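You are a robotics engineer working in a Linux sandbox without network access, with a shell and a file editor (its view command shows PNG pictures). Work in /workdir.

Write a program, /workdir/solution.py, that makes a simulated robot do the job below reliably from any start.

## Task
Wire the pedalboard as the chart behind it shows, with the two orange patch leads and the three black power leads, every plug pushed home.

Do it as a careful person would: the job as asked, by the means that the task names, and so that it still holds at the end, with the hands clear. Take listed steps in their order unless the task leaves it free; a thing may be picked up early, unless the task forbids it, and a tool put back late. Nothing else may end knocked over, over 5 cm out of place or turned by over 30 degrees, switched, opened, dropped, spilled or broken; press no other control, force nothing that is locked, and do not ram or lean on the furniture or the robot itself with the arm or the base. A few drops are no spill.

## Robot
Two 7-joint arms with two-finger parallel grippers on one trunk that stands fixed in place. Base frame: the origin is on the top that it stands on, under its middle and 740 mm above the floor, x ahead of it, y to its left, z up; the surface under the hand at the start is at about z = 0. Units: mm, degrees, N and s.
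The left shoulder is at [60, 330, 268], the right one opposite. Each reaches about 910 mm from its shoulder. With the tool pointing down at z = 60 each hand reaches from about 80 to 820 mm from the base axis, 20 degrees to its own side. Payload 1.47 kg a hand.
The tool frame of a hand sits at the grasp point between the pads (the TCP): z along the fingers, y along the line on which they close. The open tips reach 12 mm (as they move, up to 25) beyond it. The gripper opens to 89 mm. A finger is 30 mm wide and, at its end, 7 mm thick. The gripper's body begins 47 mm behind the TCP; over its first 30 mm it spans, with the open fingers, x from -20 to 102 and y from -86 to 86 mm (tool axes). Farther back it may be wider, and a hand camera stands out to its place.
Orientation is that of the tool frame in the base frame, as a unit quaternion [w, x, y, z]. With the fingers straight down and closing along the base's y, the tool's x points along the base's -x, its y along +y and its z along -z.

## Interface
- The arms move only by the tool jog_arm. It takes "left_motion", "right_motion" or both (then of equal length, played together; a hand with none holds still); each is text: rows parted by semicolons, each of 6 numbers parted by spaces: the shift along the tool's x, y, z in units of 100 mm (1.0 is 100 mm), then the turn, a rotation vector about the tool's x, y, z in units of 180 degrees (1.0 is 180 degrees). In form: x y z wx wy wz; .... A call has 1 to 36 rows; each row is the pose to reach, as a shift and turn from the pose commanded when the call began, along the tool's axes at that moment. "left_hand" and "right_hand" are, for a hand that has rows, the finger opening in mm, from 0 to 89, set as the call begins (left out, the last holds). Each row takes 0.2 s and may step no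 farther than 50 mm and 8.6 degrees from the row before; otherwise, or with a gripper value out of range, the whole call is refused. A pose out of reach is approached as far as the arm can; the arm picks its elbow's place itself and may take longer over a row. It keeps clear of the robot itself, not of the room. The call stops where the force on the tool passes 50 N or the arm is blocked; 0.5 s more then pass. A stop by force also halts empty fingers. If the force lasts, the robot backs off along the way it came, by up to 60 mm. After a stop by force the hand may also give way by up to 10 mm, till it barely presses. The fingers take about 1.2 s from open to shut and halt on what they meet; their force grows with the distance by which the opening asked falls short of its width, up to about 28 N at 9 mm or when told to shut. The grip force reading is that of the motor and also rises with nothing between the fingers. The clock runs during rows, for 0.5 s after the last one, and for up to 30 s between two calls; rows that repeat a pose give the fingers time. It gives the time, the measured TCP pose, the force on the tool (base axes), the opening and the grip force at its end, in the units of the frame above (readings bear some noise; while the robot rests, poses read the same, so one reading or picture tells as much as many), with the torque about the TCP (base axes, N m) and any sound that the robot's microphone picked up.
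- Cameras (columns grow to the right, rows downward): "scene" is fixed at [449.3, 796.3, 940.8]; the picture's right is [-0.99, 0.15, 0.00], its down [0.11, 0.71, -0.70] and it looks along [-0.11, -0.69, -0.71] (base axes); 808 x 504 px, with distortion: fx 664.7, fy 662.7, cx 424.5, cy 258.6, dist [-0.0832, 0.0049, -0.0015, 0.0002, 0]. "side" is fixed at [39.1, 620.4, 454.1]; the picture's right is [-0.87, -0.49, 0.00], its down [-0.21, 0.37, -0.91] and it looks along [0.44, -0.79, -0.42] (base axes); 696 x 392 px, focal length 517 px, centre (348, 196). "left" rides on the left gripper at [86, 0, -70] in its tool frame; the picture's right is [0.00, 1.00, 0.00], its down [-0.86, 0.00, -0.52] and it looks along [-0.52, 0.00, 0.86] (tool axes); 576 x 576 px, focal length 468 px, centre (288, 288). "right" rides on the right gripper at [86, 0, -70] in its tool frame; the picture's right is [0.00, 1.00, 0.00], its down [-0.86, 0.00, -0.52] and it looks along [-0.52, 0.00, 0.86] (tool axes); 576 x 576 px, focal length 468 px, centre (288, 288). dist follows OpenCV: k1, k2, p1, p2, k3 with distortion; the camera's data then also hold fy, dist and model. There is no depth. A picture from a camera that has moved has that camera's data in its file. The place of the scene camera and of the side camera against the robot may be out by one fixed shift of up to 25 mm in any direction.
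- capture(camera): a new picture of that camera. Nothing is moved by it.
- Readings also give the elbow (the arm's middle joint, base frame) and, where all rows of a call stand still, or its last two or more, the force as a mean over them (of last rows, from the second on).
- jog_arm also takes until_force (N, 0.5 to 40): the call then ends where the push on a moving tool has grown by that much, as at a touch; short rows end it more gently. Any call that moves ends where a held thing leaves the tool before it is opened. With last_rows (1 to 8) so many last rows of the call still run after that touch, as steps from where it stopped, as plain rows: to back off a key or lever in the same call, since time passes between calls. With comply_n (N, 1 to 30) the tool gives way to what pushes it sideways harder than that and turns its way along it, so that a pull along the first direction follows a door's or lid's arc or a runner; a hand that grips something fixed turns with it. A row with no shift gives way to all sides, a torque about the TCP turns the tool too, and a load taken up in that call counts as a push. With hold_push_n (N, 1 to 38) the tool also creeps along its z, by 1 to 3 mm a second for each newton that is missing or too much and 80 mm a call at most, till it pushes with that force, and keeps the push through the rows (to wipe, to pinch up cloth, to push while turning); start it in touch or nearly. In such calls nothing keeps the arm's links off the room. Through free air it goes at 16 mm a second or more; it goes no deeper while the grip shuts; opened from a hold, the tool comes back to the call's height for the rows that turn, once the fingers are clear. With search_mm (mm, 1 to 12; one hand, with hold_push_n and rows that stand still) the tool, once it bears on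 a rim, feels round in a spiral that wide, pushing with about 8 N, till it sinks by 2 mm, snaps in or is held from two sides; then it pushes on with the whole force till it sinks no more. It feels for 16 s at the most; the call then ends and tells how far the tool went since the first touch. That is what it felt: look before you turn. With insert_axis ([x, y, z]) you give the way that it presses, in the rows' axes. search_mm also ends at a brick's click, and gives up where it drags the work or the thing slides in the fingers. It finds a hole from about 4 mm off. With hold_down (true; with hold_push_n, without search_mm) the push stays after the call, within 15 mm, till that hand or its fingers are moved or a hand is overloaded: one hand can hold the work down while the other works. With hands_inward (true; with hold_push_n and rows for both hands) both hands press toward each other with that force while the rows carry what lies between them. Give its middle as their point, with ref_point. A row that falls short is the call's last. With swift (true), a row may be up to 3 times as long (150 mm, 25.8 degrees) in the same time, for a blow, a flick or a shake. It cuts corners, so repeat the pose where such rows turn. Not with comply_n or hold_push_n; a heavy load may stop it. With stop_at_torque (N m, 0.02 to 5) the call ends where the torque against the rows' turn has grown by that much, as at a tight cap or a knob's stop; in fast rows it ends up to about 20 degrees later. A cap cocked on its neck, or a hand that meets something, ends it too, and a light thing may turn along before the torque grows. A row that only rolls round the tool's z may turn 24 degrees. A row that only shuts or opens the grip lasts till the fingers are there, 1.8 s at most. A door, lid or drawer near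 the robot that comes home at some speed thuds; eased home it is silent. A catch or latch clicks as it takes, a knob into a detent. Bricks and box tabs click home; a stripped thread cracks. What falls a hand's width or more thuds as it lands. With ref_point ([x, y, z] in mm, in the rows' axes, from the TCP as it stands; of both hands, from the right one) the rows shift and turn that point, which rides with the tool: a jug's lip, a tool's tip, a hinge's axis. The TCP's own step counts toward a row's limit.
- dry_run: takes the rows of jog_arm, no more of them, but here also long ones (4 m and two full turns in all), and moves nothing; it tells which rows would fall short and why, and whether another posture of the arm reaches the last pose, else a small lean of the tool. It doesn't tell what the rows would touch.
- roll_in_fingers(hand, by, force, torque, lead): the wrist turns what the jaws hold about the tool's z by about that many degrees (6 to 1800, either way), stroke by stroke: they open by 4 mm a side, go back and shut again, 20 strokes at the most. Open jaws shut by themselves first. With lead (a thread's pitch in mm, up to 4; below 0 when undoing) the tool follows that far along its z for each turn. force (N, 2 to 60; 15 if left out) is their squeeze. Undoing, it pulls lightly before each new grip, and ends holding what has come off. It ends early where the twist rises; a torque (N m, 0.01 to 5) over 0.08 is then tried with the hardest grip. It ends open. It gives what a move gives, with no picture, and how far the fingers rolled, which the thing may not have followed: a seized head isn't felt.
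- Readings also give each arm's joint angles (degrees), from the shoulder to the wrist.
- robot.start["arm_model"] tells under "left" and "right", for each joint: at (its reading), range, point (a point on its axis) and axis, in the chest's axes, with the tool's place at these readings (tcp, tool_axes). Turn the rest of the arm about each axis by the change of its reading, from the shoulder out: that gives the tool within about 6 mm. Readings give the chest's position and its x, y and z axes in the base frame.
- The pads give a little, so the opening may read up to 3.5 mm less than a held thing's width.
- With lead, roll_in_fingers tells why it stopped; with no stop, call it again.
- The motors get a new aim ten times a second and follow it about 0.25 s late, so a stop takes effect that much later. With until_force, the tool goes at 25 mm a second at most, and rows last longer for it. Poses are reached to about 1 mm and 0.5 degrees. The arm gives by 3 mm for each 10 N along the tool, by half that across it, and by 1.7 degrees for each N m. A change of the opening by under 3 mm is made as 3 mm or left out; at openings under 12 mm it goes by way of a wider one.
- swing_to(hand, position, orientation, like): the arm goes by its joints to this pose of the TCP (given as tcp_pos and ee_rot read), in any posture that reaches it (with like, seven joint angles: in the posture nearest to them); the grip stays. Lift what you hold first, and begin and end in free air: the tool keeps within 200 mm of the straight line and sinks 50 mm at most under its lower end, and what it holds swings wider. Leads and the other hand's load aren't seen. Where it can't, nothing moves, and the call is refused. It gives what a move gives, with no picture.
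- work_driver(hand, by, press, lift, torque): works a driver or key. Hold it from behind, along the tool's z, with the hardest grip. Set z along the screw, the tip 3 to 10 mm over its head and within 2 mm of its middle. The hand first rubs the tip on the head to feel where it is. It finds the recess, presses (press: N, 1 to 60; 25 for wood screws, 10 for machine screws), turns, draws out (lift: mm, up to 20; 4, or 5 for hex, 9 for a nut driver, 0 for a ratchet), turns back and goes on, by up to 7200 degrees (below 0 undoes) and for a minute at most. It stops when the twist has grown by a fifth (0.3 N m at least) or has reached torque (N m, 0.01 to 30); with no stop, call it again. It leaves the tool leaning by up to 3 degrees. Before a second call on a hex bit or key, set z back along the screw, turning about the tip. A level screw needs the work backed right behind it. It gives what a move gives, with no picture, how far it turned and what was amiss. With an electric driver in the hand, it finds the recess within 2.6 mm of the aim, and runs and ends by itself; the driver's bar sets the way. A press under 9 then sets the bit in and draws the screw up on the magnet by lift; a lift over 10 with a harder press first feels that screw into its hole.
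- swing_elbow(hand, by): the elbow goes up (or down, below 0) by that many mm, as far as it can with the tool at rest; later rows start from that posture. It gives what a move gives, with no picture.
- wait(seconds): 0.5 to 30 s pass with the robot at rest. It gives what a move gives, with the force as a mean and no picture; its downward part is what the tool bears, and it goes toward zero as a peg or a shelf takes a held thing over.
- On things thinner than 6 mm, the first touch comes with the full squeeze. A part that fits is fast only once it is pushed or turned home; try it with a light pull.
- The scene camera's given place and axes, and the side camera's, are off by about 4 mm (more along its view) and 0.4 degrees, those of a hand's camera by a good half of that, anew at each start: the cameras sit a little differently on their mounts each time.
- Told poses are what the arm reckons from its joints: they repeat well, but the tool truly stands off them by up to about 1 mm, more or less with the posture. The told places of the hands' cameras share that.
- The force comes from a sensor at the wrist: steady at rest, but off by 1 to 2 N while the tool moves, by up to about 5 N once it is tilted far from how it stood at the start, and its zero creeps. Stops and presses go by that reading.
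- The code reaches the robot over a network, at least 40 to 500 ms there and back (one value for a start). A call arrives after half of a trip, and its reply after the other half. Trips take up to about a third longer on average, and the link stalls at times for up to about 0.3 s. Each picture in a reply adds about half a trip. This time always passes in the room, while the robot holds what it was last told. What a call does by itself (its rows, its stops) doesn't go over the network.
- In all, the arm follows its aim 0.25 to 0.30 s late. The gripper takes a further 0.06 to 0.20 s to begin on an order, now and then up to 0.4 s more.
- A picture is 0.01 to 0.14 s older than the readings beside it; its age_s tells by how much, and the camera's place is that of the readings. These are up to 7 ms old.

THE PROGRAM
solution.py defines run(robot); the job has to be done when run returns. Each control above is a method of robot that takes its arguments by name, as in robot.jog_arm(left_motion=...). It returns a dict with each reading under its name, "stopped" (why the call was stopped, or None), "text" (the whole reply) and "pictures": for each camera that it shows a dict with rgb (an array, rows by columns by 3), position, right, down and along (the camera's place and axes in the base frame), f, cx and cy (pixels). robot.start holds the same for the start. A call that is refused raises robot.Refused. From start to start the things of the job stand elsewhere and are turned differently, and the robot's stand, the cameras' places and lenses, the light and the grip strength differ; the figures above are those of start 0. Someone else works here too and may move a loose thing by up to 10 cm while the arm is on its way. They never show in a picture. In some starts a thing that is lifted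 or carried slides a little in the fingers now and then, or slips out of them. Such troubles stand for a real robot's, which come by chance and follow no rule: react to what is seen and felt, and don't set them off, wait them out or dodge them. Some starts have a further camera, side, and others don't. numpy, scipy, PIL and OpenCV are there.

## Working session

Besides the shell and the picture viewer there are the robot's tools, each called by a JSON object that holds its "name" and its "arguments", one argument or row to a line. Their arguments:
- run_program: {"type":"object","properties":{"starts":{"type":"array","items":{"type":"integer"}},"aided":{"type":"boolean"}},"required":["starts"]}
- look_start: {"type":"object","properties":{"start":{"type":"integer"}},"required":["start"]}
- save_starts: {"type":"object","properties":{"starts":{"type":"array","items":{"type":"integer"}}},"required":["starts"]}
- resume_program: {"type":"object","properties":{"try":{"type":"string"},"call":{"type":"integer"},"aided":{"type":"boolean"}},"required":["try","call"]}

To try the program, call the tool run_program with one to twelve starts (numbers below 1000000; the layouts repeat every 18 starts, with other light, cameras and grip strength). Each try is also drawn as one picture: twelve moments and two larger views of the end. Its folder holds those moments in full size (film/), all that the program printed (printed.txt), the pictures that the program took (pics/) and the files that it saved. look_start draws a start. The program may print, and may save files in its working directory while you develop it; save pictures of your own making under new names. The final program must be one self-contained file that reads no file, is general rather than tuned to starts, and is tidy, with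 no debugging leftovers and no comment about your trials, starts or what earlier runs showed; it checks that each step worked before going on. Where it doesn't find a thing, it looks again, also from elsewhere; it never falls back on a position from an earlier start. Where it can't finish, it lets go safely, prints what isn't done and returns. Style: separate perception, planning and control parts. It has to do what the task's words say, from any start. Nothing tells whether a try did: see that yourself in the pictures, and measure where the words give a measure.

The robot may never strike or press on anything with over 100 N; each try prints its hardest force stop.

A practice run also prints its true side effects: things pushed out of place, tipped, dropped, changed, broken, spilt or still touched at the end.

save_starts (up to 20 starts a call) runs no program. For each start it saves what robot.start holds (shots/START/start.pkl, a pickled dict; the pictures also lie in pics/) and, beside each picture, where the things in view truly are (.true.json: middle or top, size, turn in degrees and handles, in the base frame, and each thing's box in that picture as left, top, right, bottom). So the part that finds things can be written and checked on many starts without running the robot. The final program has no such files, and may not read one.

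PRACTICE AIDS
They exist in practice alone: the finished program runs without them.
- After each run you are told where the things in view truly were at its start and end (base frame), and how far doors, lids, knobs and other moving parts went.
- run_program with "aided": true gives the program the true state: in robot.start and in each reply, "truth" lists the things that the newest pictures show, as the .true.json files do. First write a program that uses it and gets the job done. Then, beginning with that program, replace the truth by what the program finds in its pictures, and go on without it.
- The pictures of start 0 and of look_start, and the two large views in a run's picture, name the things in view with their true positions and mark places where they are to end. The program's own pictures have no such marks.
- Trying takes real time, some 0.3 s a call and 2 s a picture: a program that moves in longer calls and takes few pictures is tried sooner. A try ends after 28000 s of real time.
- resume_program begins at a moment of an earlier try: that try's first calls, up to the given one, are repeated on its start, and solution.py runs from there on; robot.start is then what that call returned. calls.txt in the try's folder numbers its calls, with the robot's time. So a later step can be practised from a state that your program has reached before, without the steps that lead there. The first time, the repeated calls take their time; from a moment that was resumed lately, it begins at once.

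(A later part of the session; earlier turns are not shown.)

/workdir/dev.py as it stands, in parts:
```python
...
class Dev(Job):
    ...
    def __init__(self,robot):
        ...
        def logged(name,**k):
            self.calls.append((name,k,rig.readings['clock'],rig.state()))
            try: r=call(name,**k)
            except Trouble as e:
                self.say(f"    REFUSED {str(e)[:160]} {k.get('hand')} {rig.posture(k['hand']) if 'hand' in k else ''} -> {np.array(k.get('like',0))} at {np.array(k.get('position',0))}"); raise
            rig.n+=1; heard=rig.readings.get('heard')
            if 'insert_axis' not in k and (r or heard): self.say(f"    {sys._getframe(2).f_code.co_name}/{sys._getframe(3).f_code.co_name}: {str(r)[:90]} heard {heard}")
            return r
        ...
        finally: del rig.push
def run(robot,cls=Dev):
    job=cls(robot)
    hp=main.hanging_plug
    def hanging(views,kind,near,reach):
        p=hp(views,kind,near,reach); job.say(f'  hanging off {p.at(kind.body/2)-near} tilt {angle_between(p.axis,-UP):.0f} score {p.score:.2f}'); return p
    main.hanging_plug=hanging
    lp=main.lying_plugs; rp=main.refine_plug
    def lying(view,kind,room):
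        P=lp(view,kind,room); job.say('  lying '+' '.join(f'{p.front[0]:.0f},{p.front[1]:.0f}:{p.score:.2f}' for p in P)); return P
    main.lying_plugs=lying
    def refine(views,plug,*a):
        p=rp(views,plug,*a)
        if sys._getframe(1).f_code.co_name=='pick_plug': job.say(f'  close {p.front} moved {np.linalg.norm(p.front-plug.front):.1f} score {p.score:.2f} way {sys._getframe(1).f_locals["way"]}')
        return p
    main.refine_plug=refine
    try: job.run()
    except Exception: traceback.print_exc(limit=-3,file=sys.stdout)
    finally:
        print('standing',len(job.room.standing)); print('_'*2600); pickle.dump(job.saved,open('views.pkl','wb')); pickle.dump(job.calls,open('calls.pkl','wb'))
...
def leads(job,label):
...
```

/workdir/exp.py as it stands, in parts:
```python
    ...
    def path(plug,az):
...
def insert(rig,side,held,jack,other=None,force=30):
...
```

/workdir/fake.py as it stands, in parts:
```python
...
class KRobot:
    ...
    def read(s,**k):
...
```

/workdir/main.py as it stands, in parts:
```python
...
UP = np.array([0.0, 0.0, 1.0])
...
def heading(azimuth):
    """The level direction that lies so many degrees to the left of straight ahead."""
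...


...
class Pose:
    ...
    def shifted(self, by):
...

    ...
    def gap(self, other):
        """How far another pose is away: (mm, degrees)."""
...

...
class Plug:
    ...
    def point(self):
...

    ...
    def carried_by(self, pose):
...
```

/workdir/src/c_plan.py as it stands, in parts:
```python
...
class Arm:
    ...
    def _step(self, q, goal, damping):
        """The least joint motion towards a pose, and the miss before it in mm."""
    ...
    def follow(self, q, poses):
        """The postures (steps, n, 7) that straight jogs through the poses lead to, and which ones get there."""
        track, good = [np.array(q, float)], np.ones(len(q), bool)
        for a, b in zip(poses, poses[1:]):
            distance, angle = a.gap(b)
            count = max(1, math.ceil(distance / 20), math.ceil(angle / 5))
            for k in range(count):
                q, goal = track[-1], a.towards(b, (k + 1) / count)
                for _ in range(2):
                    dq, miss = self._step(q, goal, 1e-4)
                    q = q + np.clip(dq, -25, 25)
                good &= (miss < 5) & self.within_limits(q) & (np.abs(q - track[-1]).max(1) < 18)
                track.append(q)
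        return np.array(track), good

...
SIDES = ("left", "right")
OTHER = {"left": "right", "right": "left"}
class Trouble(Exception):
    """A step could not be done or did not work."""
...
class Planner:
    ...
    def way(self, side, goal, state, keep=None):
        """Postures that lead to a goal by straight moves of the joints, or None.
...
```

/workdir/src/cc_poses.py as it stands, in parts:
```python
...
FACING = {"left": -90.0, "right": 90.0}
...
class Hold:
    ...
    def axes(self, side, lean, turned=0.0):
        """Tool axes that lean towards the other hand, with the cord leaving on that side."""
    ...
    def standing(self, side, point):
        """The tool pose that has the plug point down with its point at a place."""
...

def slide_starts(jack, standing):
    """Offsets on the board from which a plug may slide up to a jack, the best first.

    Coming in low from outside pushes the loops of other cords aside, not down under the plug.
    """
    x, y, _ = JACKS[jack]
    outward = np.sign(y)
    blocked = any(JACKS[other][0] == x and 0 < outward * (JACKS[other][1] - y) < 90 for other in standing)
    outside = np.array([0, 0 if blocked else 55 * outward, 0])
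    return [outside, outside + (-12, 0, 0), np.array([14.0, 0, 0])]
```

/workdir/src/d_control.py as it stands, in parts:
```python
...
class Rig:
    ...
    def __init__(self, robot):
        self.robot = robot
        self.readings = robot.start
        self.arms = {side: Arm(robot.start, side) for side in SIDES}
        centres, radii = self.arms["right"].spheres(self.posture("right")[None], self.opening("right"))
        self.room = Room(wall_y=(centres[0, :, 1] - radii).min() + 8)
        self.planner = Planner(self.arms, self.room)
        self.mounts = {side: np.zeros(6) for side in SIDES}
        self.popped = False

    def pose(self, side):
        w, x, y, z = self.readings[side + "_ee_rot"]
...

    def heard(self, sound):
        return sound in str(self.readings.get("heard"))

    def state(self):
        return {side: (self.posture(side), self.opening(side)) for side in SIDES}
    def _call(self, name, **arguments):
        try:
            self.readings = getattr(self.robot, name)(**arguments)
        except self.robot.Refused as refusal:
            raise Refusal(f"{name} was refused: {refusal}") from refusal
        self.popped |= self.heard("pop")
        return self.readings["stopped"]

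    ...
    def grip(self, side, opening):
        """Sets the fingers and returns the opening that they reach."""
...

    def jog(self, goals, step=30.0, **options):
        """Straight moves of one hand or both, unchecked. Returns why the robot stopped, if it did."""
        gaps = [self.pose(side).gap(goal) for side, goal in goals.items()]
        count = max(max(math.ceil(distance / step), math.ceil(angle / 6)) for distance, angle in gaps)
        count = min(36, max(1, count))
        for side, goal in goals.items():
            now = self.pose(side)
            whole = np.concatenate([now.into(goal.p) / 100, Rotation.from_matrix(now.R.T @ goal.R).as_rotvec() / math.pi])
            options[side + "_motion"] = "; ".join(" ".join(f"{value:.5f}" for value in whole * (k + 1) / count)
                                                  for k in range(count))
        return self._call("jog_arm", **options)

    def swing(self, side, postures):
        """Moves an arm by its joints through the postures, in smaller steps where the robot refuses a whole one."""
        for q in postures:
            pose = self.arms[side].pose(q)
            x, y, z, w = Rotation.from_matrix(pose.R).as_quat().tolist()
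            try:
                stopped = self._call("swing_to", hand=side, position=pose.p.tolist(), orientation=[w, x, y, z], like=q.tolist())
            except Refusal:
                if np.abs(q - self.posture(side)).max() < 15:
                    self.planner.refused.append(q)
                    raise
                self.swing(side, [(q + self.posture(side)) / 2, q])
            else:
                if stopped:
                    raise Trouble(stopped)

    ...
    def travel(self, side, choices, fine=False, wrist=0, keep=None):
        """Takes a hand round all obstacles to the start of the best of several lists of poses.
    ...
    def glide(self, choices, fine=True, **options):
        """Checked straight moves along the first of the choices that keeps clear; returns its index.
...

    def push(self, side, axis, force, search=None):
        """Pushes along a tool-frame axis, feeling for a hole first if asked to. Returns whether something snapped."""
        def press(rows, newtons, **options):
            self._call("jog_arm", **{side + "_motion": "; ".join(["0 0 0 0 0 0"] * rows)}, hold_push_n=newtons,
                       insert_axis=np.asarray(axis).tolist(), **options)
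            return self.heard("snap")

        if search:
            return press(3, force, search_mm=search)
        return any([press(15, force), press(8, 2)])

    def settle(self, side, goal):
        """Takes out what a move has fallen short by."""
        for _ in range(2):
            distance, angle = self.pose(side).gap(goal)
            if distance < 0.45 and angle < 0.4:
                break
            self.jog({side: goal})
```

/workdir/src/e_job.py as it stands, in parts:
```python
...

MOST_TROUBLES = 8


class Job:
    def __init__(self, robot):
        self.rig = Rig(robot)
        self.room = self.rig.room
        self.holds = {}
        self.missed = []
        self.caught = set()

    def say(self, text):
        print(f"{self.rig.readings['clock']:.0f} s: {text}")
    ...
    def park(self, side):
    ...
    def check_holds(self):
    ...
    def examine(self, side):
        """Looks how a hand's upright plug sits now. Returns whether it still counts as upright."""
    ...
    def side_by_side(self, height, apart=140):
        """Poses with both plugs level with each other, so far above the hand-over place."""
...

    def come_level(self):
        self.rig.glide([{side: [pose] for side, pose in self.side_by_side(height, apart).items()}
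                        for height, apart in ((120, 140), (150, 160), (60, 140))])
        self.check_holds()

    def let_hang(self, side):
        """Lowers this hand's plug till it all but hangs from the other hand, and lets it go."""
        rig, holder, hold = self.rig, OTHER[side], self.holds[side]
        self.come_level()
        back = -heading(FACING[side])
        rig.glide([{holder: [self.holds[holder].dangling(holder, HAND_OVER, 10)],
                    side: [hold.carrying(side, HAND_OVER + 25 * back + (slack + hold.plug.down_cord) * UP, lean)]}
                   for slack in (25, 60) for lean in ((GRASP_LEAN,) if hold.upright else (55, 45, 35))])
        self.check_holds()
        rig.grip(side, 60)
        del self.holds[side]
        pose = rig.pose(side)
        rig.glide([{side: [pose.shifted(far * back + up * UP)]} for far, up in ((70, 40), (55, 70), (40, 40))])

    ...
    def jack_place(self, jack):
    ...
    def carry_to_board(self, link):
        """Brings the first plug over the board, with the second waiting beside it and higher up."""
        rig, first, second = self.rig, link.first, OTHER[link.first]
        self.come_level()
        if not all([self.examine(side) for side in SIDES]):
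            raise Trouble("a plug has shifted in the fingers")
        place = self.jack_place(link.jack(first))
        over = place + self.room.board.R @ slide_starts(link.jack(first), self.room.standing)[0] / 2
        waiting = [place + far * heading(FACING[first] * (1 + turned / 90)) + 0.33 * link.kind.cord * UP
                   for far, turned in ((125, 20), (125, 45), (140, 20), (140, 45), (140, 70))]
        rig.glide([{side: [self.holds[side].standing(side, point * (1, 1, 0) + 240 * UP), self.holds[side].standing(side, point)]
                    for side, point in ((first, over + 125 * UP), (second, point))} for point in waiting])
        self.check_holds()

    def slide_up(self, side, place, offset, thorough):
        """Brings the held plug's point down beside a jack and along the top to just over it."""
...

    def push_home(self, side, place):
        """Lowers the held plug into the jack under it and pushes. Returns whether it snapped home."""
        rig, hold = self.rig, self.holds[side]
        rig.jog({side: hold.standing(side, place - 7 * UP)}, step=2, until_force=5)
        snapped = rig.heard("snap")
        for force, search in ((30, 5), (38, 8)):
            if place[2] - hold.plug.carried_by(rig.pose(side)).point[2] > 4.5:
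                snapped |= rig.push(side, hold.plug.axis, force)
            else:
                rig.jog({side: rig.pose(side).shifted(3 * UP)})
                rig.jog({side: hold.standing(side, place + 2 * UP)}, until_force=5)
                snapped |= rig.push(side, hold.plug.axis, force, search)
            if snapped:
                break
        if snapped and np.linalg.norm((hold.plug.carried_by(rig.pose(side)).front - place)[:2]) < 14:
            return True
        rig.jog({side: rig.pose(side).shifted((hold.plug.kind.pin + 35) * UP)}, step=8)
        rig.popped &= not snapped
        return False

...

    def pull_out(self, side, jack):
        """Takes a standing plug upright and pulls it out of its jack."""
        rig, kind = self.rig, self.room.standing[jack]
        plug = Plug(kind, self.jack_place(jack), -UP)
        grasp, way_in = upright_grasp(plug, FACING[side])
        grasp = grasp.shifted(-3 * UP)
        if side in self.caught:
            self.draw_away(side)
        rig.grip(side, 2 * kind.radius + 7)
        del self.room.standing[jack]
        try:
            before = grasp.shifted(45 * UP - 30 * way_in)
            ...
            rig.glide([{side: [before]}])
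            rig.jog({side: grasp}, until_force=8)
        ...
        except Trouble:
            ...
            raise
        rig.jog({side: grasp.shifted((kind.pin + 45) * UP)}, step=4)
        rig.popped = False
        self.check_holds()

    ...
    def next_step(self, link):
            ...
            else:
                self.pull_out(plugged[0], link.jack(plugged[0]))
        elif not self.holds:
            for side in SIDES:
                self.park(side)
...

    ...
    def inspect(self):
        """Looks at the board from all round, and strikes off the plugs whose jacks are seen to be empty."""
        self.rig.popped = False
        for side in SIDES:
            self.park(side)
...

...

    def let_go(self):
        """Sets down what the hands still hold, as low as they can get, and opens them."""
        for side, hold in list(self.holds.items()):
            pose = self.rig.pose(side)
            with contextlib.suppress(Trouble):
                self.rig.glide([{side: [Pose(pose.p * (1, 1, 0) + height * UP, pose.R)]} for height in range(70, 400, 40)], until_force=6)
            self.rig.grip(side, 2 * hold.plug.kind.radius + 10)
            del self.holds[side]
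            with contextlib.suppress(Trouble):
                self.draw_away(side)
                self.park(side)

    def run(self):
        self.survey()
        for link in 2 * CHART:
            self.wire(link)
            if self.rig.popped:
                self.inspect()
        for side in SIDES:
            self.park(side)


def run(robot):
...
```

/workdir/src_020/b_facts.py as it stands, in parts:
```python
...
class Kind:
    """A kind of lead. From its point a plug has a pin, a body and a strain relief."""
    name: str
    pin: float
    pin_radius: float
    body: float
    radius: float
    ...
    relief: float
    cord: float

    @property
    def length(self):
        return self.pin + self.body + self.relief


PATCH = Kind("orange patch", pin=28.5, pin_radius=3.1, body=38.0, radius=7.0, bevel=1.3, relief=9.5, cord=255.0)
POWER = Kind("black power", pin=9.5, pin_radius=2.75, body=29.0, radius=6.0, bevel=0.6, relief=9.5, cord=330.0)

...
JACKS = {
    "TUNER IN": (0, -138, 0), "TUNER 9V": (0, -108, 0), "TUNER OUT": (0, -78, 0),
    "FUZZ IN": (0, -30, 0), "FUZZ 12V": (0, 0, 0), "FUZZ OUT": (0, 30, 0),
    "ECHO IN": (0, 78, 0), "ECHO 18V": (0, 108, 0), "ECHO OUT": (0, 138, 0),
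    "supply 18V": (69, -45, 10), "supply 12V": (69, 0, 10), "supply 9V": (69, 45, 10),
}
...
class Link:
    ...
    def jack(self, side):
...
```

```bash
cd /workdir; rm -rf src_025; cp -r src src_025; python3 - <<'E'
import re
def sub(f,a,b):
    s=open(f).read(); assert s.count(a)==1,(f,a,s.count(a)); open(f,'w').write(s.replace(a,b))
def between(f,a,b,new):
    s=open(f).read(); i=s.index(a); j=s.index(b,i); open(f,'w').write(s[:i]+new+s[j:])

sub('src/c_plan.py','''                for _ in range(2):
                    dq, miss = self._step(q, goal, 1e-4)
                    q = q + np.clip(dq, -25, 25)
''','''                for _ in range(4):
                    dq, miss = self._step(q, goal, 1e-4)
                    q = q + np.clip(dq, -25, 25)
                    if (miss[good] < 3).all():
                        break
''')

f='src/d_control.py'
sub(f,'''        self.popped = False

''','''        self.sounds = set()

''')
sub(f,'''    def heard(self, sound):
        return sound in str(self.readings.get("heard"))

''','')
sub(f,'''        self.popped |= self.heard("pop")
''','''        self.sounds |= {sound for sound in ("snap", "pop") if sound in str(self.readings.get("heard"))}
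''')
between(f,'    def jog(self','    def swing(self','''    def _rows(self, side, shift, spin, count):
        """A hand's motion as the robot takes it, from a shift and a turn (radians) in base axes."""
        R = self.pose(side).R
        whole = np.concatenate([shift @ R / 100, spin @ R / math.pi])
        return {side + "_motion": "; ".join(" ".join(f"{value:.5f}" for value in whole * (k + 1) / count) for k in range(count))}

    def jog(self, goals, step=30.0, **options):
        """Straight moves of one hand or both, unchecked. Returns why the robot stopped, if it did."""
        gaps = [self.pose(side).gap(goal) for side, goal in goals.items()]
        count = max(max(math.ceil(distance / step), math.ceil(angle / 6)) for distance, angle in gaps)
        for side, goal in goals.items():
            now = self.pose(side)
            spin = Rotation.from_matrix(goal.R @ now.R.T).as_rotvec()
            options.update(self._rows(side, goal.p - now.p, spin, min(36, max(1, count))))
        return self._call("jog_arm", **options)

    def nudge(self, side, shift):
        """Shifts a hand's aim slowly. Against something firm the arm gives, and so presses like a spring."""
        self._call("jog_arm", **self._rows(side, shift, np.zeros(3), max(1, math.ceil(np.linalg.norm(shift) / 2.5))))

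''')
between(f,'    def push(self','    def settle(self','''    def feel(self, side, axis, reach):
        """Feels round for a hole, pressing lightly along a tool-frame axis."""
        self._call("jog_arm", **self._rows(side, np.zeros(3), np.zeros(3), 3), hold_push_n=9, search_mm=reach,
                   insert_axis=np.asarray(axis).tolist())

''')

f='src/e_job.py'
sub(f,'''        self.caught = set()
''','''        self.caught = set()
        self.attempts = dict.fromkeys(JACKS, 0)
''')
between(f,'    def come_level(self','    def let_hang(self','''    def come_level(self):
        """Brings both plugs side by side: together, or else one hand after the other with the cord slack."""
        rig = self.rig
        stands = [self.side_by_side(height, apart) for height, apart in ((120, 140), (150, 160), (60, 140))]
        try:
            rig.glide([{side: [pose] for side, pose in stand.items()} for stand in stands])
        except NoWay:
            for side in sorted(SIDES, key=lambda side: rig.pose(side).p[2]):
                rig.travel(side, [[stand[side]] for stand in stands], keep=self.leash(side, rig.pose(OTHER[side]).p))
        self.check_holds()

    def leash(self, side, anchor):
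        """A test of tool poses: the cord to an anchor is not pulled taut, and the hand stays high."""
        now = self.rig.pose(side).p
        length = max(np.linalg.norm(now - anchor) + 5, self.holds[side].plug.kind.cord - 40)
        return lambda p, R: (np.linalg.norm(p - anchor, axis=1) < length) & (p[:, 2] > min(now[2], 280) - 30)

''')
between(f,'        waiting = [place + far','        rig.glide([{side: [self.holds[side].standing','')
sub(f,'''for side, point in ((first, over + 125 * UP), (second, point))} for point in waiting])''',
'''for side, point in ((first, over + 125 * UP), (second, waiting))}
                   for waiting in waiting_places(place, second, link.kind)])''')
between(f,'    def push_home(self','    def pull_out(self','''    def depth(self, side, place):
        """How far the held plug's point is below the mouth of a jack."""
        return place[2] - self.holds[side].plug.carried_by(self.rig.pose(side)).point[2]

    def press_in(self, side, place, idle):
        """Pushes the held plug down step by step, giving way sideways so that it doesn't jam, then eases off.

        Ends at the snap, or where the force is more than a plug that is so far in should need.
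        """
        rig, kind = self.rig, self.holds[side].plug.kind
        for _ in range(22):
            force = rig.force(side) - idle
            spare = np.interp(self.depth(side, place), *kind.push) - force[2]
            if "snap" in rig.sounds or spare < 0:
                break
            rig.nudge(side, force * GIVE * (1, 1, 0) - min(4, 2 + spare / 2) * UP)
        for _ in range(3):
            force = rig.force(side) - idle
            if np.linalg.norm(force) > 5:
                rig.nudge(side, force * GIVE)

    def push_home(self, side, place):
        """Lowers the held plug into the jack under it and pushes. Returns whether it snapped home."""
        rig, hold = self.rig, self.holds[side]
        idle, others = rig.force(side), rig.sounds - {"snap"}
        rig.sounds = set(others)
        rig.jog({side: hold.standing(side, place - 7 * UP)}, step=2, until_force=5)
        self.press_in(side, place, idle)
        for reach in (5, 8):
            if "snap" not in rig.sounds and self.depth(side, place) < 4.5:
                rig.jog({side: rig.pose(side).shifted(5 * UP)})
                rig.jog({side: hold.standing(side, place + 2 * UP)}, until_force=5)
                rig.feel(side, hold.plug.axis, reach)
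                self.press_in(side, place, idle)
        snapped = "snap" in rig.sounds
        if snapped and np.linalg.norm((hold.plug.carried_by(rig.pose(side)).front - place)[:2]) < 14:
            return True
        rig.jog({side: rig.pose(side).shifted((hold.plug.kind.pin + 35) * UP)}, step=8)
        if snapped:
            rig.sounds = others
        return False

    def plug_in(self, side, jack):
        """Plugs the held plug in, lets it go and draws the hand away."""
        rig, hold, place = self.rig, self.holds[side], self.jack_place(jack)
        offsets = slide_starts(jack, self.room.standing)
        for first in (True, False, False):
            if not (self.examine(side) or first):
                break
            attempt = self.attempts[jack]
            self.slide_up(side, place, self.room.board.R @ offsets[attempt % len(offsets)], thorough=attempt > 0)
            if self.push_home(side, place):
                rig.grip(side, 2 * hold.plug.kind.radius + 7)
                del self.holds[side]
                self.room.standing[jack] = hold.plug.kind
                self.say(f"{jack} is plugged")
                return self.draw_away(side)
            self.attempts[jack] += 1
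        hold.upright = False
        raise Trouble(f"the plug did not snap into {jack}")

    def draw_away(self, side):
        """Draws an open hand up from the board. Where a cord holds it back, it slackens that and tries another way."""
        rig, back = self.rig, -heading(FACING[side])
        start, opening = rig.pose(side), np.clip(rig.opening(side), 19, 24)
        self.caught.add(side)
        for far, wider in ((30, 0), (-15, 0), (50, 0), (0, 18), (-25, 18), (50, 18), (10, -12)):
            above = start.shifted(far * back + 48 * UP)
            rig.grip(side, opening + wider)
            if not rig.jog({side: above}, until_force=6):
                try:
                    with contextlib.suppress(NoWay):
                        rig.glide([{side: [above.shifted(share * far * back + up * UP)]}
                                   for up in (150, 110, 70) for share in (2, 1, 0)], until_force=6)
                    return self.caught.remove(side)
                except Trouble:
                    rig.jog({side: above}, until_force=6)
            rig.jog({side: start.shifted(12 * back + 22 * UP)}, until_force=6)
        raise Trouble(f"a cord holds the {side} hand back")

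    def stand_by(self, side, jack):
        """Takes the held plug up and aside, so that the other hand can get to the lead's plug in a jack."""
        rig, hold = self.rig, self.holds[side]
        goals = [hold.standing(side, point) for point in waiting_places(self.jack_place(jack), side, hold.plug.kind)]
        raised = rig.pose(side).shifted(max(0, goals[0].p[2] - rig.pose(side).p[2]) * UP)
        with contextlib.suppress(NoWay):
            rig.glide([{side: [raised, goal]} for goal in goals], until_force=8)

''')
sub(f,'''        rig.jog({side: grasp.shifted((kind.pin + 45) * UP)}, step=4)
        rig.popped = False
''','''        others = set(rig.sounds)
        rig.jog({side: grasp.shifted((kind.pin + 45) * UP)}, step=4)
        rig.sounds = others
''')
sub(f,'''            else:
                self.pull_out(plugged[0], link.jack(plugged[0]))
''','''            else:
                if side in self.holds:
                    self.stand_by(side, link.jack(plugged[0]))
                self.pull_out(plugged[0], link.jack(plugged[0]))
''')
sub(f,'''        self.rig.popped = False
        for side in SIDES:''','''        self.rig.sounds.discard("pop")
        for side in SIDES:''')
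sub(f,'if self.rig.popped:','if "pop" in self.rig.sounds:')
between(f,'    def let_go(self','    def run(self','''    def let_go(self):
        """Sets down what the hands still hold, on the open table or as low as they can get, and opens them."""
        rig = self.rig
        if len(self.holds) == 2:
            with contextlib.suppress(Trouble):
                self.let_hang("right")
        for side, hold in list(self.holds.items()):
            pose, out = rig.pose(side), -heading(FACING[side])
            spots = [(210, 0, 0) + far * out for far in (130, 60)] + [pose.p * (1, 1, 0)]
            with contextlib.suppress(Trouble):
                rig.glide([{side: [Pose(spot + z * UP, pose.R) for z in (max(pose.p[2] - 100, low), low)]}
                           for low in (45, 80, 130, 200, 280) for spot in spots], until_force=6)
            rig.grip(side, 2 * hold.plug.kind.radius + 10)
            del self.holds[side]
            with contextlib.suppress(Trouble):
                self.draw_away(side)
                self.park(side)

''')
sub(f,'''MOST_TROUBLES = 8
''','''MOST_TROUBLES = 8
# How far a pressing hand's aim gives way, in mm for each newton: sideways and upwards.
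GIVE = np.array([0.2, 0.2, 0.45])
''')

f='src/cc_poses.py'
s=open(f).read()
s=s.replace('''def slide_starts(''','''def waiting_places(place, side, kind):
    """Where a hand can hold its plug's point while the other hand works at a place on the board, the best first."""
    return [place - far * heading(FACING[side] * (1 + turned / 90)) + 0.33 * kind.cord * UP
            for far, turned in ((125, 20), (125, 45), (140, 20), (140, 45), (140, 70))]


def slide_starts(''')
open(f,'w').write(s)

f='src/b_facts.py'
sub(f,'''    """A kind of lead. From its point a plug has a pin, a body and a strain relief."""''',
'''    """A kind of lead. From its point a plug has a pin, a body and a strain relief.

    `push` gives depths of the point in a jack and the most force to use there: a plug that is pressed
    hard on the rim tilts in the fingers.
    """''')
sub(f,'''    cord: float

''','''    cord: float
    push: tuple

''')
sub(f,'''relief=9.5, cord=255.0)''','''relief=9.5, cord=255.0,
             push=((4.4, 4.5, 16), (-9, 12, 40)))''')
sub(f,'''relief=9.5, cord=330.0)''','''relief=9.5, cord=330.0,
             push=((3, 4, 5.5), (11, 24, 40)))''')
E
python3 - <<'E'
import sys; sys.path.insert(0,'/workdir')
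import numpy as np, math
h=lambda a: np.array([math.cos(math.radians(a)),math.sin(math.radians(a))])
F={'left':-90,'right':90}
for first,second in (('right','left'),('left','right')):
    print(first, h(F[first]*(1+45/90)), -h(F[second]*(1+45/90)), -h(F[second]*(1-45/90)))
E
cat build.sh fake.py
```

```text
right [-0.70710678  0.70710678] [0.70710678 0.70710678] [-0.70710678  0.70710678]
left [-0.70710678 -0.70710678] [ 0.70710678 -0.70710678] [-0.70710678 -0.70710678]
cd /workdir/src; cat a_base.py b_facts.py bb_see.py bb_see2.py c_plan.py cc_poses.py d_control.py e_job.py > ../main.py
"""Kinematic stand-in: checks that the planner finds every move of the job in a layout."""
import sys,io,contextlib; sys.path.insert(0,'/workdir')
from layouts import *
import main
class KRobot:
    class Refused(Exception): pass
    def __init__(s,start):
        s.start=start; s.arms={h:Arm(start,h) for h in SIDES}; s.q={h:np.array(start[h+'_joint angles'],float) for h in SIDES}
        s.op={h:88.8 for h in SIDES}; s.t=0; s.calls=0; s.pics=0; s.width=12; s.swings=0; s.log=[]
    def read(s,**k):
        r={'clock':s.t,'stopped':None,**k}; s.calls+=1
        for h in SIDES:
            p=s.arms[h].pose(s.q[h]); x,y,z,w=Rotation.from_matrix(p.R).as_quat()
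            r.update({h+'_tcp_pos':p.p,h+'_ee_rot':[w,x,y,z],h+'_joint angles':s.q[h],h+'_opening':s.op[h],h+'_ft_force':[0,0,0],h+'_grip_force':0})
        return r
    def capture(s,camera): s.pics+=1; return {'pictures':s.start['pictures']}
    def wait(s,seconds): s.t+=seconds; return s.read()
    def swing_to(s,hand,position,orientation,like):
        s.log.append((hand,np.array(position),np.array(like)-s.q[hand])); s.q[hand]=np.array(like); s.t+=1.8; s.swings+=1; return s.read()
    def jog_arm(s,**k):
        stop=None; n=1
        for h in SIDES:
            if h+'_hand' in k: s.op[h]=k[h+'_hand'] or s.width
            if h+'_motion' in k:
                rows=[np.array(r.split(),float) for r in k[h+'_motion'].split(';')]; p=s.arms[h].pose(s.q[h]); n=len(rows)
                if 'insert_axis' in k: rows=[np.r_[np.array(k['insert_axis'])*((PATCH if s.width>13 else POWER).pin-7)/100*(k['hold_push_n']>5),0,0,0]]
                P=[p]+[Pose(p.out(r[:3]*100),p.R@Rotation.from_rotvec(r[3:]*np.pi).as_matrix()) for r in rows]
                tr,good=s.arms[h].follow(s.q[h][None],P); s.q[h]=tr[-1,0]
                if not good[0]: stop='fell short'
        s.t+=0.2*n+0.6
        return s.read(stopped=stop,**({'heard':'snap'} if 'insert_axis' in k else {}))
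TRACE=main.trace_cord
def play(i,seed=0,place=None,fail=None):
    st,b,w,P=layout(i); R=KRobot(st); job=Job(R); rng=np.random.default_rng(seed)
    leads=[]
    while P:
        a=P.pop(0); k=min((k for k in range(len(P)) if P[k].kind is a.kind),key=lambda k:abs(np.linalg.norm(P[k].front-a.front)-36)+angle_between(P[k].axis,a.axis)); leads.append((a,P.pop(k)))
    main.find_board=lambda v:b; main.calibrate=lambda v,bb:(b,job.rig.mounts,{'left':3,'right':3}); main.find_wall=lambda v,bb:w
    main.held_plug=lambda v,pose,plug:plug; main.jack_centre=lambda *a:None; main.moved=lambda *a:False; main.LYING_SCORE=main.HANGING_SCORE=0.4
    def trace(view,plug,length,step=4.0):
        if i==9 and plug.kind is PATCH and plug.front[1]>-400:
            import json; from PIL import Image
            d=json.load(open('/workdir/shots/9/pics/000_side.json')); d['rgb']=np.array(Image.open('/workdir/shots/9/pics/000_side.png').convert('RGB'))
            o=np.array([8,-18,0]); return TRACE(View.of(d,'left'),replace(plug,front=plug.front-o),length,step)+o
        return plug.rear-np.arange(0,length+1,step)[:,None]*plug.axis
    main.trace_cord=trace; main.clutter=lambda *a:0; main.refine_cord_place=lambda v,p:replace(p,score=1)
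    def lying(view,kind,room):
        R.width=2*kind.radius; side=job.last_side; cam=job.rig.pose(side).out(CAMERA_IN_TOOL)
        return [p for l in leads for p in l if p.kind is kind and np.abs(p.front-cam)[:2].max()<230]
    main.lying_plugs=lying
    def look(side): job.last_side=side; R.pics+=1; return View.of(st['pictures'][side],side)
    job.look=look
    main.refine_plug=lambda v,p,*a:Plug(p.kind,p.front,p.axis,1)
    main.hanging_plug=lambda v,kind,near,reach:Plug(kind,near+rng.normal(0,12,3)-UP*kind.body/2,unit(-UP+rng.normal(0,0.2,3)*(1,1,0)),1)
    pp=job.pick_plug
    def pick_plug(side,plug,way):
        R.width=3 if plug.down_cord else 2*plug.kind.radius-0.5; pp(side,plug,way); R.width=2*plug.kind.radius-0.5
        leads.remove(min((l for l in leads if l[0].kind is plug.kind),key=lambda l:min(np.linalg.norm(p.rear-plug.down_cord*p.axis-plug.rear) for p in l)) ) if 0 else leads.pop(min((k for k,l in enumerate(leads) if l[0].kind is plug.kind),key=lambda k:min(np.linalg.norm(p.rear-plug.down_cord*p.axis-plug.rear) for p in leads[k])))
        if plug.down_cord: print('by cord',side,plug.down_cord,plug.rear,way)
    job.pick_plug=pick_plug
    hg=job.hang; hangs=[]
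    def hang(side):
        n=len(R.log); hg(side); L=R.log[n:]
        if L: hangs.append(f"{side[0]}{len(L)}:{sum(np.abs(d[:6]).max() for _,_,d in L):.0f}/{sum(abs(d[6]) for _,_,d in L):.0f}/x{max(p[0] for _,p,_ in L):.0f}")
    job.hang=hang
    out=io.StringIO(); t=time.time()
    try:
        with contextlib.redirect_stdout(out): job.run()
        res='ok'
    except Trouble as e: res='FAILED'
    bad=[l for l in out.getvalue().split('\n') if l and not any(w in l for w in (' has a ','has taken','is plugged','board is at'))]
    print(i,res,len(job.room.standing),f't {R.t:.0f} calls {R.calls} swings {R.swings} pics {R.pics} cpu {time.time()-t:.0f}',bad[:3],' '.join(hangs),flush=True)
if __name__=='__main__':
    for i in sys.argv[1].split(','): play(int(i),place=eval(sys.argv[2]) if len(sys.argv)>2 else None)
```

```bash
cd /workdir; sed -i 's|place - far \* heading(FACING\[side\] \* (1 + turned / 90))|place - far * heading(FACING[side] * (1 - turned / 90))|' src/cc_poses.py; python3 - <<'E'
s=open('fake.py').read()
s=s.replace("    hg=job.hang;","    def press_in(side,place,idle): h=job.holds[side]; job.rig.jog({side:h.standing(side,place-h.plug.kind.pin*UP)}); job.rig.sounds.add('snap')\n    job.press_in=press_in\n    hg=job.hang;")
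open('fake.py','w').write(s)
s=open('dev.py').read()
a=s.index("    def plug_in(self"); b=s.index("def run(robot,cls")
s=s[:a]+'''    def press_in(self,side,place,idle):
        rig=self.rig; nudge=rig.nudge; tr=[]
        def note(): tr.append(f'{self.depth(side,place):.0f}:{(rig.force(side)-idle)[2]:.0f}')
        def n(*a): nudge(*a); note()
        rig.nudge=n; note()
        try: super().press_in(side,place,idle)
        finally: del rig.nudge
        self.say(f"  press {side} {'snap' in rig.sounds} {' '.join(tr)} miss {self.holds[side].plug.carried_by(rig.pose(side)).front-place}")
    def plug_in(self,side,jack):
        super().plug_in(side,jack); (len(self.holds) or 'truth' not in self.rig.robot.start or leads(self,'done'))
'''+s[b:]
s=s.replace("if 'insert_axis' not in k and (r or heard):","if ('insert_axis' in k or r or heard) and not (k.get('until_force')==5 and 'as much as' in str(r)) and not (heard=='snap' and not r):")
open('dev.py','w').write(s)
E
sh build.sh; python3 -m pyflakes main.py 2>/dev/null | head; python3 fake.py 0,9,11,14,16; cp sol_dev.py solution.py; cat solution.py
cat > lg.sh <<'E'
# compact log: lg.sh RUN
for d in runs/$1_start*; do echo "== $d"; cut -c1-${2:-170} $d/printed.txt | grep -v '^_' | grep -v -E 'examine .* True|hanging off|shut True|has a plug|has taken up|\[over\]|\[hung\]|\[done\]| lying |  close |twirl wanted|is plugged|board is at' | uniq | head -${3:-40}; done
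E
```

```text
0 ok 10 t 565 calls 336 swings 103 pics 104 cpu 10 [] r1:24/46/x250 l1:24/129/x250 r1:39/65/x250 l1:18/63/x250 l1:21/44/x250
9 ok 10 t 563 calls 335 swings 102 pics 104 cpu 13 [] r3:75/35/x314 l1:22/131/x250 r1:33/62/x250 l1:26/109/x250 l1:14/101/x250
11 ok 10 t 565 calls 335 swings 102 pics 104 cpu 10 [] r2:51/14/x273 l1:12/127/x250 r2:17/274/x250 l1:24/103/x250 l1:15/98/x250
14 ok 10 t 565 calls 337 swings 104 pics 104 cpu 10 [] r1:24/78/x250 l1:24/73/x250 r1:28/81/x250 l1:22/79/x250 l1:36/87/x250
16 ok 10 t 567 calls 337 swings 104 pics 104 cpu 10 [] r1:15/85/x250 l1:22/112/x250 r2:67/24/x359 l1:12/119/x250 l1:24/94/x250
import sys; sys.path.insert(0,'/workdir')
from dev import run
```

{"name": "run_program", "arguments": {
  "starts": [28,29,32,34]
}}

```text
start 28: the program ran to its end; ended at 915 s after 536 calls; force stops 1, the hardest at 82 N; side effects: none; picture: runs/029_start28/film.png
truly, at the start (base frame, mm): orange patch lead middle [480.0, -319.0, 3.0]; orange patch plug middle [387.0, -281.0, 7.0], turned -102.0 degrees; orange patch plug middle [379.0, -316.0, 7.0], turned -102.0 degrees; orange patch lead middle [343.0, -339.0, 3.0]; orange patch plug middle [261.0, -281.0, 7.0], turned -115.0 degrees; orange patch plug middle [246.0, -313.0, 7.0], turned -115.0 degrees; black power lead middle [275.0, 110.0, 3.0]; black power plug middle [174.0, 75.0, 6.0], turned -61.0 degrees; black power plug middle [191.0, 43.0, 6.0], turned -61.0 degrees; black power lead middle [274.0, 192.0, 3.0]; black power plug middle [168.0, 205.0, 6.0], turned -88.0 degrees; black power plug middle [169.0, 170.0, 6.0], turned -88.0 degrees; black power lead middle [469.0, 241.0, 3.0]; black power plug middle [387.0, 309.0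, 6.0], turned -120.0 degrees; black power plug middle [369.0, 278.0, 6.0], turned -120.0 degrees; wiring chart middle [647.0, -131.0, 133.0], turned -90.0 degrees
truly, at the end (base frame, mm): orange patch lead middle [433.0, -51.0, 132.0]; orange patch plug middle [398.0, -2.0, 72.0], turned -149.0 degrees; orange patch plug middle [398.0, -50.0, 72.0], turned 21.0 degrees; orange patch lead middle [354.0, -140.0, 128.0]; orange patch plug middle [398.0, -158.0, 72.0], turned 35.0 degrees; orange patch plug middle [398.0, -110.0, 72.0], turned -177.0 degrees; black power lead middle [385.0, -94.0, 130.0]; black power plug middle [398.0, -187.0, 80.0], turned 27.0 degrees; black power plug middle [467.0, -35.0, 88.0], turned -134.0 degrees; black power lead middle [388.0, -67.0, 129.0]; black power plug middle [467.0, -125.0, 88.0], turned 31.0 degrees; black power plug middle [398.0, 28.0, 78.0], turned -141.0 degrees; black power lead middle [389.0, -95.0, 99.0]; black power plug middle [466.0, -80.0, 89.0], turned 33.0 degrees; black power plug middle [398.0, -80.0, 78.0], turned -95.0 degrees; white shipping box lid flap middle [370.0, 367.0, 2.0], turned to 0.0 degrees (shut 90.0, open 0.0)
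truly, parts that move: white shipping box lid flap turns from 90 (shut) to 0 (open) degrees: 0 at the start, 0 to 0 on the way, 0 at the end
__________________________________________________________________________________________________________________________________________________________________________________________________________________________________________________________________________________________________________________________________________________________________________________________________________________________________________________________________________________________________________________________________________________________________________________________________________________________________________________________________________________________________________________________________________________________________________________________________________________________________________________________________________________________________________________________________________________________________________________________________________________________________________________________________________________________________________________________________________________________________________________________________________________________________________________________________________________________________________________________________________________________________________________________________________________________________________________________________________________________________________________________________________________________________________________________________________________________________________________________________________________________________________________________________________________________________________________________________________________________________________________________________________________________________________________________________________________________________________________________________________________________________________________________________________________________________________________________________________________________________________________________________________________________________________________________________________________________________________________________________________________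_________________________________________________________________________________________________________________________________________________________________________________________________________________________________________________

start 29: the program ran to its end; ended at 1112 s after 651 calls; force stops 0; side effects: none; picture: runs/029_start29/film.png
truly, at the start (base frame, mm): orange patch lead middle [274.0, -337.0, 3.0]; orange patch plug middle [211.0, -261.0, 7.0], turned -107.0 degrees; orange patch plug middle [200.0, -296.0, 7.0], turned -107.0 degrees; orange patch lead middle [249.0, -438.0, 3.0]; orange patch plug middle [148.0, -434.0, 7.0], turned -82.0 degrees; orange patch plug middle [153.0, -470.0, 7.0], turned -82.0 degrees; black power lead middle [274.0, -21.0, 3.0]; black power plug middle [200.0, -43.0, 6.0], turned -104.0 degrees; black power plug middle [192.0, -78.0, 6.0], turned -104.0 degrees; black power lead middle [312.0, 95.0, 3.0]; black power plug middle [210.0, 63.0, 6.0], turned -63.0 degrees; black power plug middle [227.0, 31.0, 6.0], turned -63.0 degrees; black power lead middle [301.0, 178.0, 3.0]; black power plug middle [195.0, 172.0, 6.0], turned -77.0 degrees; black power plug middle [203.0, 137.0, 6.0], turned -77.0 degrees; white shipping box lid flap middle [370.0, 267.0, 2.0], turned to 0.0 degrees (shut 90.0, open 0.0)
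truly, at the end (base frame, mm): orange patch lead middle [368.0, -132.0, 115.0]; orange patch plug middle [398.0, -150.0, 73.0], turned -45.0 degrees; orange patch plug middle [398.0, -102.0, 72.0], turned -165.0 degrees; orange patch lead middle [355.0, -235.0, 124.0]; orange patch plug middle [398.0, -258.0, 73.0], turned 25.0 degrees; orange patch plug middle [398.0, -210.0, 72.0], turned -170.0 degrees; black power lead middle [464.0, -229.0, 110.0]; black power plug middle [398.0, -288.0, 79.0], turned -162.0 degrees; black power plug middle [467.0, -135.0, 88.0], turned 38.0 degrees; black power lead middle [387.0, -197.0, 101.0]; black power plug middle [467.0, -180.0, 88.0], turned 31.0 degrees; black power plug middle [398.0, -180.0, 79.0], turned -120.0 degrees; black power lead middle [397.0, -159.0, 117.0]; black power plug middle [467.0, -225.0, 88.0], turned -42.0 degrees; black power plug middle [398.0, -72.0, 80.0], turned -119.0 degrees; white shipping box right lid wing middle [273.0, 357.0, 2.0], turned to 0.0 degrees (shut 90.0, open 0.0)
truly, parts that move: white shipping box lid flap turns from 90 (shut) to 0 (open) degrees: 0 at the start, 0 to 0 on the way, 0 at the end; white shipping box right lid wing turns from 90 (shut) to 0 (open) degrees: 0 at the start, 0 to 0 on the way, 0 at the end
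________________________________________________________________________________________________________________________________________________________________________________________________________________________________________________________________________________________________________________________________________________________________________________________________________________________________________________________________________________________________________________________________________________________________________________________________________________________________________________________________________________________________________________________________________________________________________________________________________________________________________________________________________________________________________________________________________________________________________________________________________________________________________________________________________________________________________________________________________________________________________________________________________________________________________________________________________________________________________________________________________________________________________________________________________________________________________________________________________________________________________________________________________________________________________________________________________________________________________________________________________________________________________________________________________________________________________________________________________________________________________________________________________________________________________________________________________________________________________________________________________________________________________________________________________________________________________________________________________________________________________________________________________________________________________________________________________________________________________________________________________________________________________________________________________________________________________________________________________________________________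___________________________________________________________________________________________________

start 32: the program ran to its end; ended at 1281 s after 720 calls; force stops 1, the hardest at 50 N; side effects: none; picture: runs/029_start32/film.png
truly, at the start (base frame, mm): orange patch lead middle [495.0, -344.0, 3.0]; orange patch plug middle [405.0, -298.0, 7.0], turned -107.0 degrees; orange patch plug middle [394.0, -333.0, 7.0], turned -107.0 degrees; orange patch lead middle [273.0, -357.0, 3.0]; orange patch plug middle [193.0, -296.0, 7.0], turned -117.0 degrees; orange patch plug middle [176.0, -328.0, 7.0], turned -117.0 degrees; black power lead middle [250.0, 81.0, 3.0]; black power plug middle [171.0, 92.0, 6.0], turned -126.0 degrees; black power plug middle [150.0, 64.0, 6.0], turned -126.0 degrees; black power lead middle [379.0, 203.0, 3.0]; black power plug middle [273.0, 215.0, 6.0], turned -87.0 degrees; black power plug middle [275.0, 179.0, 6.0], turned -87.0 degrees; black power lead middle [279.0, 305.0, 3.0]; black power plug middle [173.0, 292.0, 6.0], turned -73.0 degrees; black power plug middle [183.0, 258.0, 6.0], turned -73.0 degrees; wiring chart middle [625.0, -117.0, 133.0], turned -91.0 degrees
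truly, at the end (base frame, mm): orange patch lead middle [360.0, -23.0, 107.0]; orange patch plug middle [398.0, -50.0, 72.0], turned 33.0 degrees; orange patch plug middle [398.0, -2.0, 72.0], turned -177.0 degrees; orange patch lead middle [355.0, -141.0, 122.0]; orange patch plug middle [398.0, -158.0, 72.0], turned 34.0 degrees; orange patch plug middle [398.0, -110.0, 72.0], turned -177.0 degrees; black power lead middle [444.0, -48.0, 132.0]; black power plug middle [467.0, -80.0, 88.0], turned -154.0 degrees; black power plug middle [398.0, -81.0, 80.0], turned -52.0 degrees; black power lead middle [409.0, -79.0, 127.0]; black power plug middle [398.0, -188.0, 78.0], turned 32.0 degrees; black power plug middle [467.0, -35.0, 88.0], turned -120.0 degrees; black power lead middle [404.0, -69.0, 125.0]; black power plug middle [467.0, -125.0, 90.0], turned 31.0 degrees; black power plug middle [398.0, 28.0, 78.0], turned -131.0 degrees; white shipping box lid flap middle [370.0, 367.0, 2.0], turned to 0.0 degrees (shut 90.0, open 0.0)
truly, parts that move: white shipping box lid flap turns from 90 (shut) to 0 (open) degrees: 0 at the start, 0 to 0 on the way, 0 at the end
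________________________________________________________________________________________________________________________________________________________________________________________________________________________________________________________________________________________________________________________________________________________________________________________________________________________________________________________________________________________________________________________________________________________________________________________________________________________________________________________________________________________________________________________________________________________________________________________________________________________________________________________________________________________________________________________________________________________________________________________________________________________________________________________________________________________________________________________________________________________________________________________________________________________________________________________________________________________________________________________________________________________________________________________________________________________________________________________________________________________________________________________________________________________________________________________________________________________________________________________________________________________________________________________________________________________________________________________________________________________________________________________________________________________________________________________________________________________________________________________________________________________________________________________________________________________________________________________________________________________________________________________________________________________________________________________________________________________________________________________________________________________________________________________________________________________________________________________________________________________________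___________________________________________________________________________________________________

start 34: the program ran to its end; ended at 954 s after 599 calls; force stops 1, the hardest at 50 N; side effects: none; picture: runs/029_start34/film.png
truly, at the start (base frame, mm): orange patch lead middle [316.0, -292.0, 3.0]; orange patch plug middle [225.0, -248.0, 7.0], turned -106.0 degrees; orange patch plug middle [215.0, -283.0, 7.0], turned -106.0 degrees; orange patch lead middle [456.0, -423.0, 3.0]; orange patch plug middle [356.0, -405.0, 7.0], turned -90.0 degrees; orange patch plug middle [356.0, -441.0, 7.0], turned -90.0 degrees; black power lead middle [502.0, 206.0, 3.0]; black power plug middle [405.0, 161.0, 6.0], turned -56.0 degrees; black power plug middle [425.0, 132.0, 6.0], turned -56.0 degrees; black power lead middle [334.0, 202.0, 3.0]; black power plug middle [238.0, 156.0, 6.0], turned -55.0 degrees; black power plug middle [259.0, 127.0, 6.0], turned -55.0 degrees; black power lead middle [319.0, 325.0, 4.0]; black power plug middle [214.0, 300.0, 6.0], turned -63.0 degrees; black power plug middle [230.0, 268.0, 6.0], turned -63.0 degrees; wiring chart middle [642.0, -1.0, 133.0], turned -90.0 degrees
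truly, at the end (base frame, mm): orange patch lead middle [355.0, -140.0, 135.0]; orange patch plug middle [398.0, -158.0, 73.0], turned 34.0 degrees; orange patch plug middle [398.0, -110.0, 72.0], turned -176.0 degrees; orange patch lead middle [356.0, -36.0, 136.0]; orange patch plug middle [398.0, -50.0, 72.0], turned 34.0 degrees; orange patch plug middle [398.0, -2.0, 73.0], turned -176.0 degrees; black power lead middle [382.0, -95.0, 101.0]; black power plug middle [467.0, -80.0, 88.0], turned 34.0 degrees; black power plug middle [397.0, -80.0, 79.0], turned -11.0 degrees; black power lead middle [387.0, -96.0, 134.0]; black power plug middle [398.0, -188.0, 78.0], turned 35.0 degrees; black power plug middle [467.0, -35.0, 88.0], turned -139.0 degrees; black power lead middle [390.0, -65.0, 136.0]; black power plug middle [467.0, -125.0, 88.0], turned 21.0 degrees; black power plug middle [398.0, 28.0, 79.0], turned -120.0 degrees; white shipping box lid flap middle [370.0, 367.0, 2.0], turned to -0.0 degrees (shut 90.0, open 0.0)
truly, parts that move: white shipping box lid flap turns from 90 (shut) to 0 (open) degrees: -0 at the start, -0 to -0 on the way, -0 at the end
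________________________________________________________________________________________________________________________________________________________________________________________________________________________________________________________________________________________________________________________________________________________________________________________________________________________________________________________________________________________________________________________________________________________________________________________________________________________________________________________________________________________________________________________________________________________________________________________________________________________________________________________________________________________________________________________________________________________________________________________________________________________________________________________________________________________________________________________________________________________________________________________________________________________________________________________________________________________________________________________________________________________________________________________________________________________________________________________________________________________________________________________________________________________________________________________________________________________________________________________________________________________________________________________________________________________________________________________________________________________________________________________________________________________________________________________________________________________________________________________________________________________________________________________________________________________________________________________________________________________________________________________________________________________________________________________________________________________________________________________________________________________________________________________________________________________________________________________________________________________________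___________________________________________________________________________________________________
```

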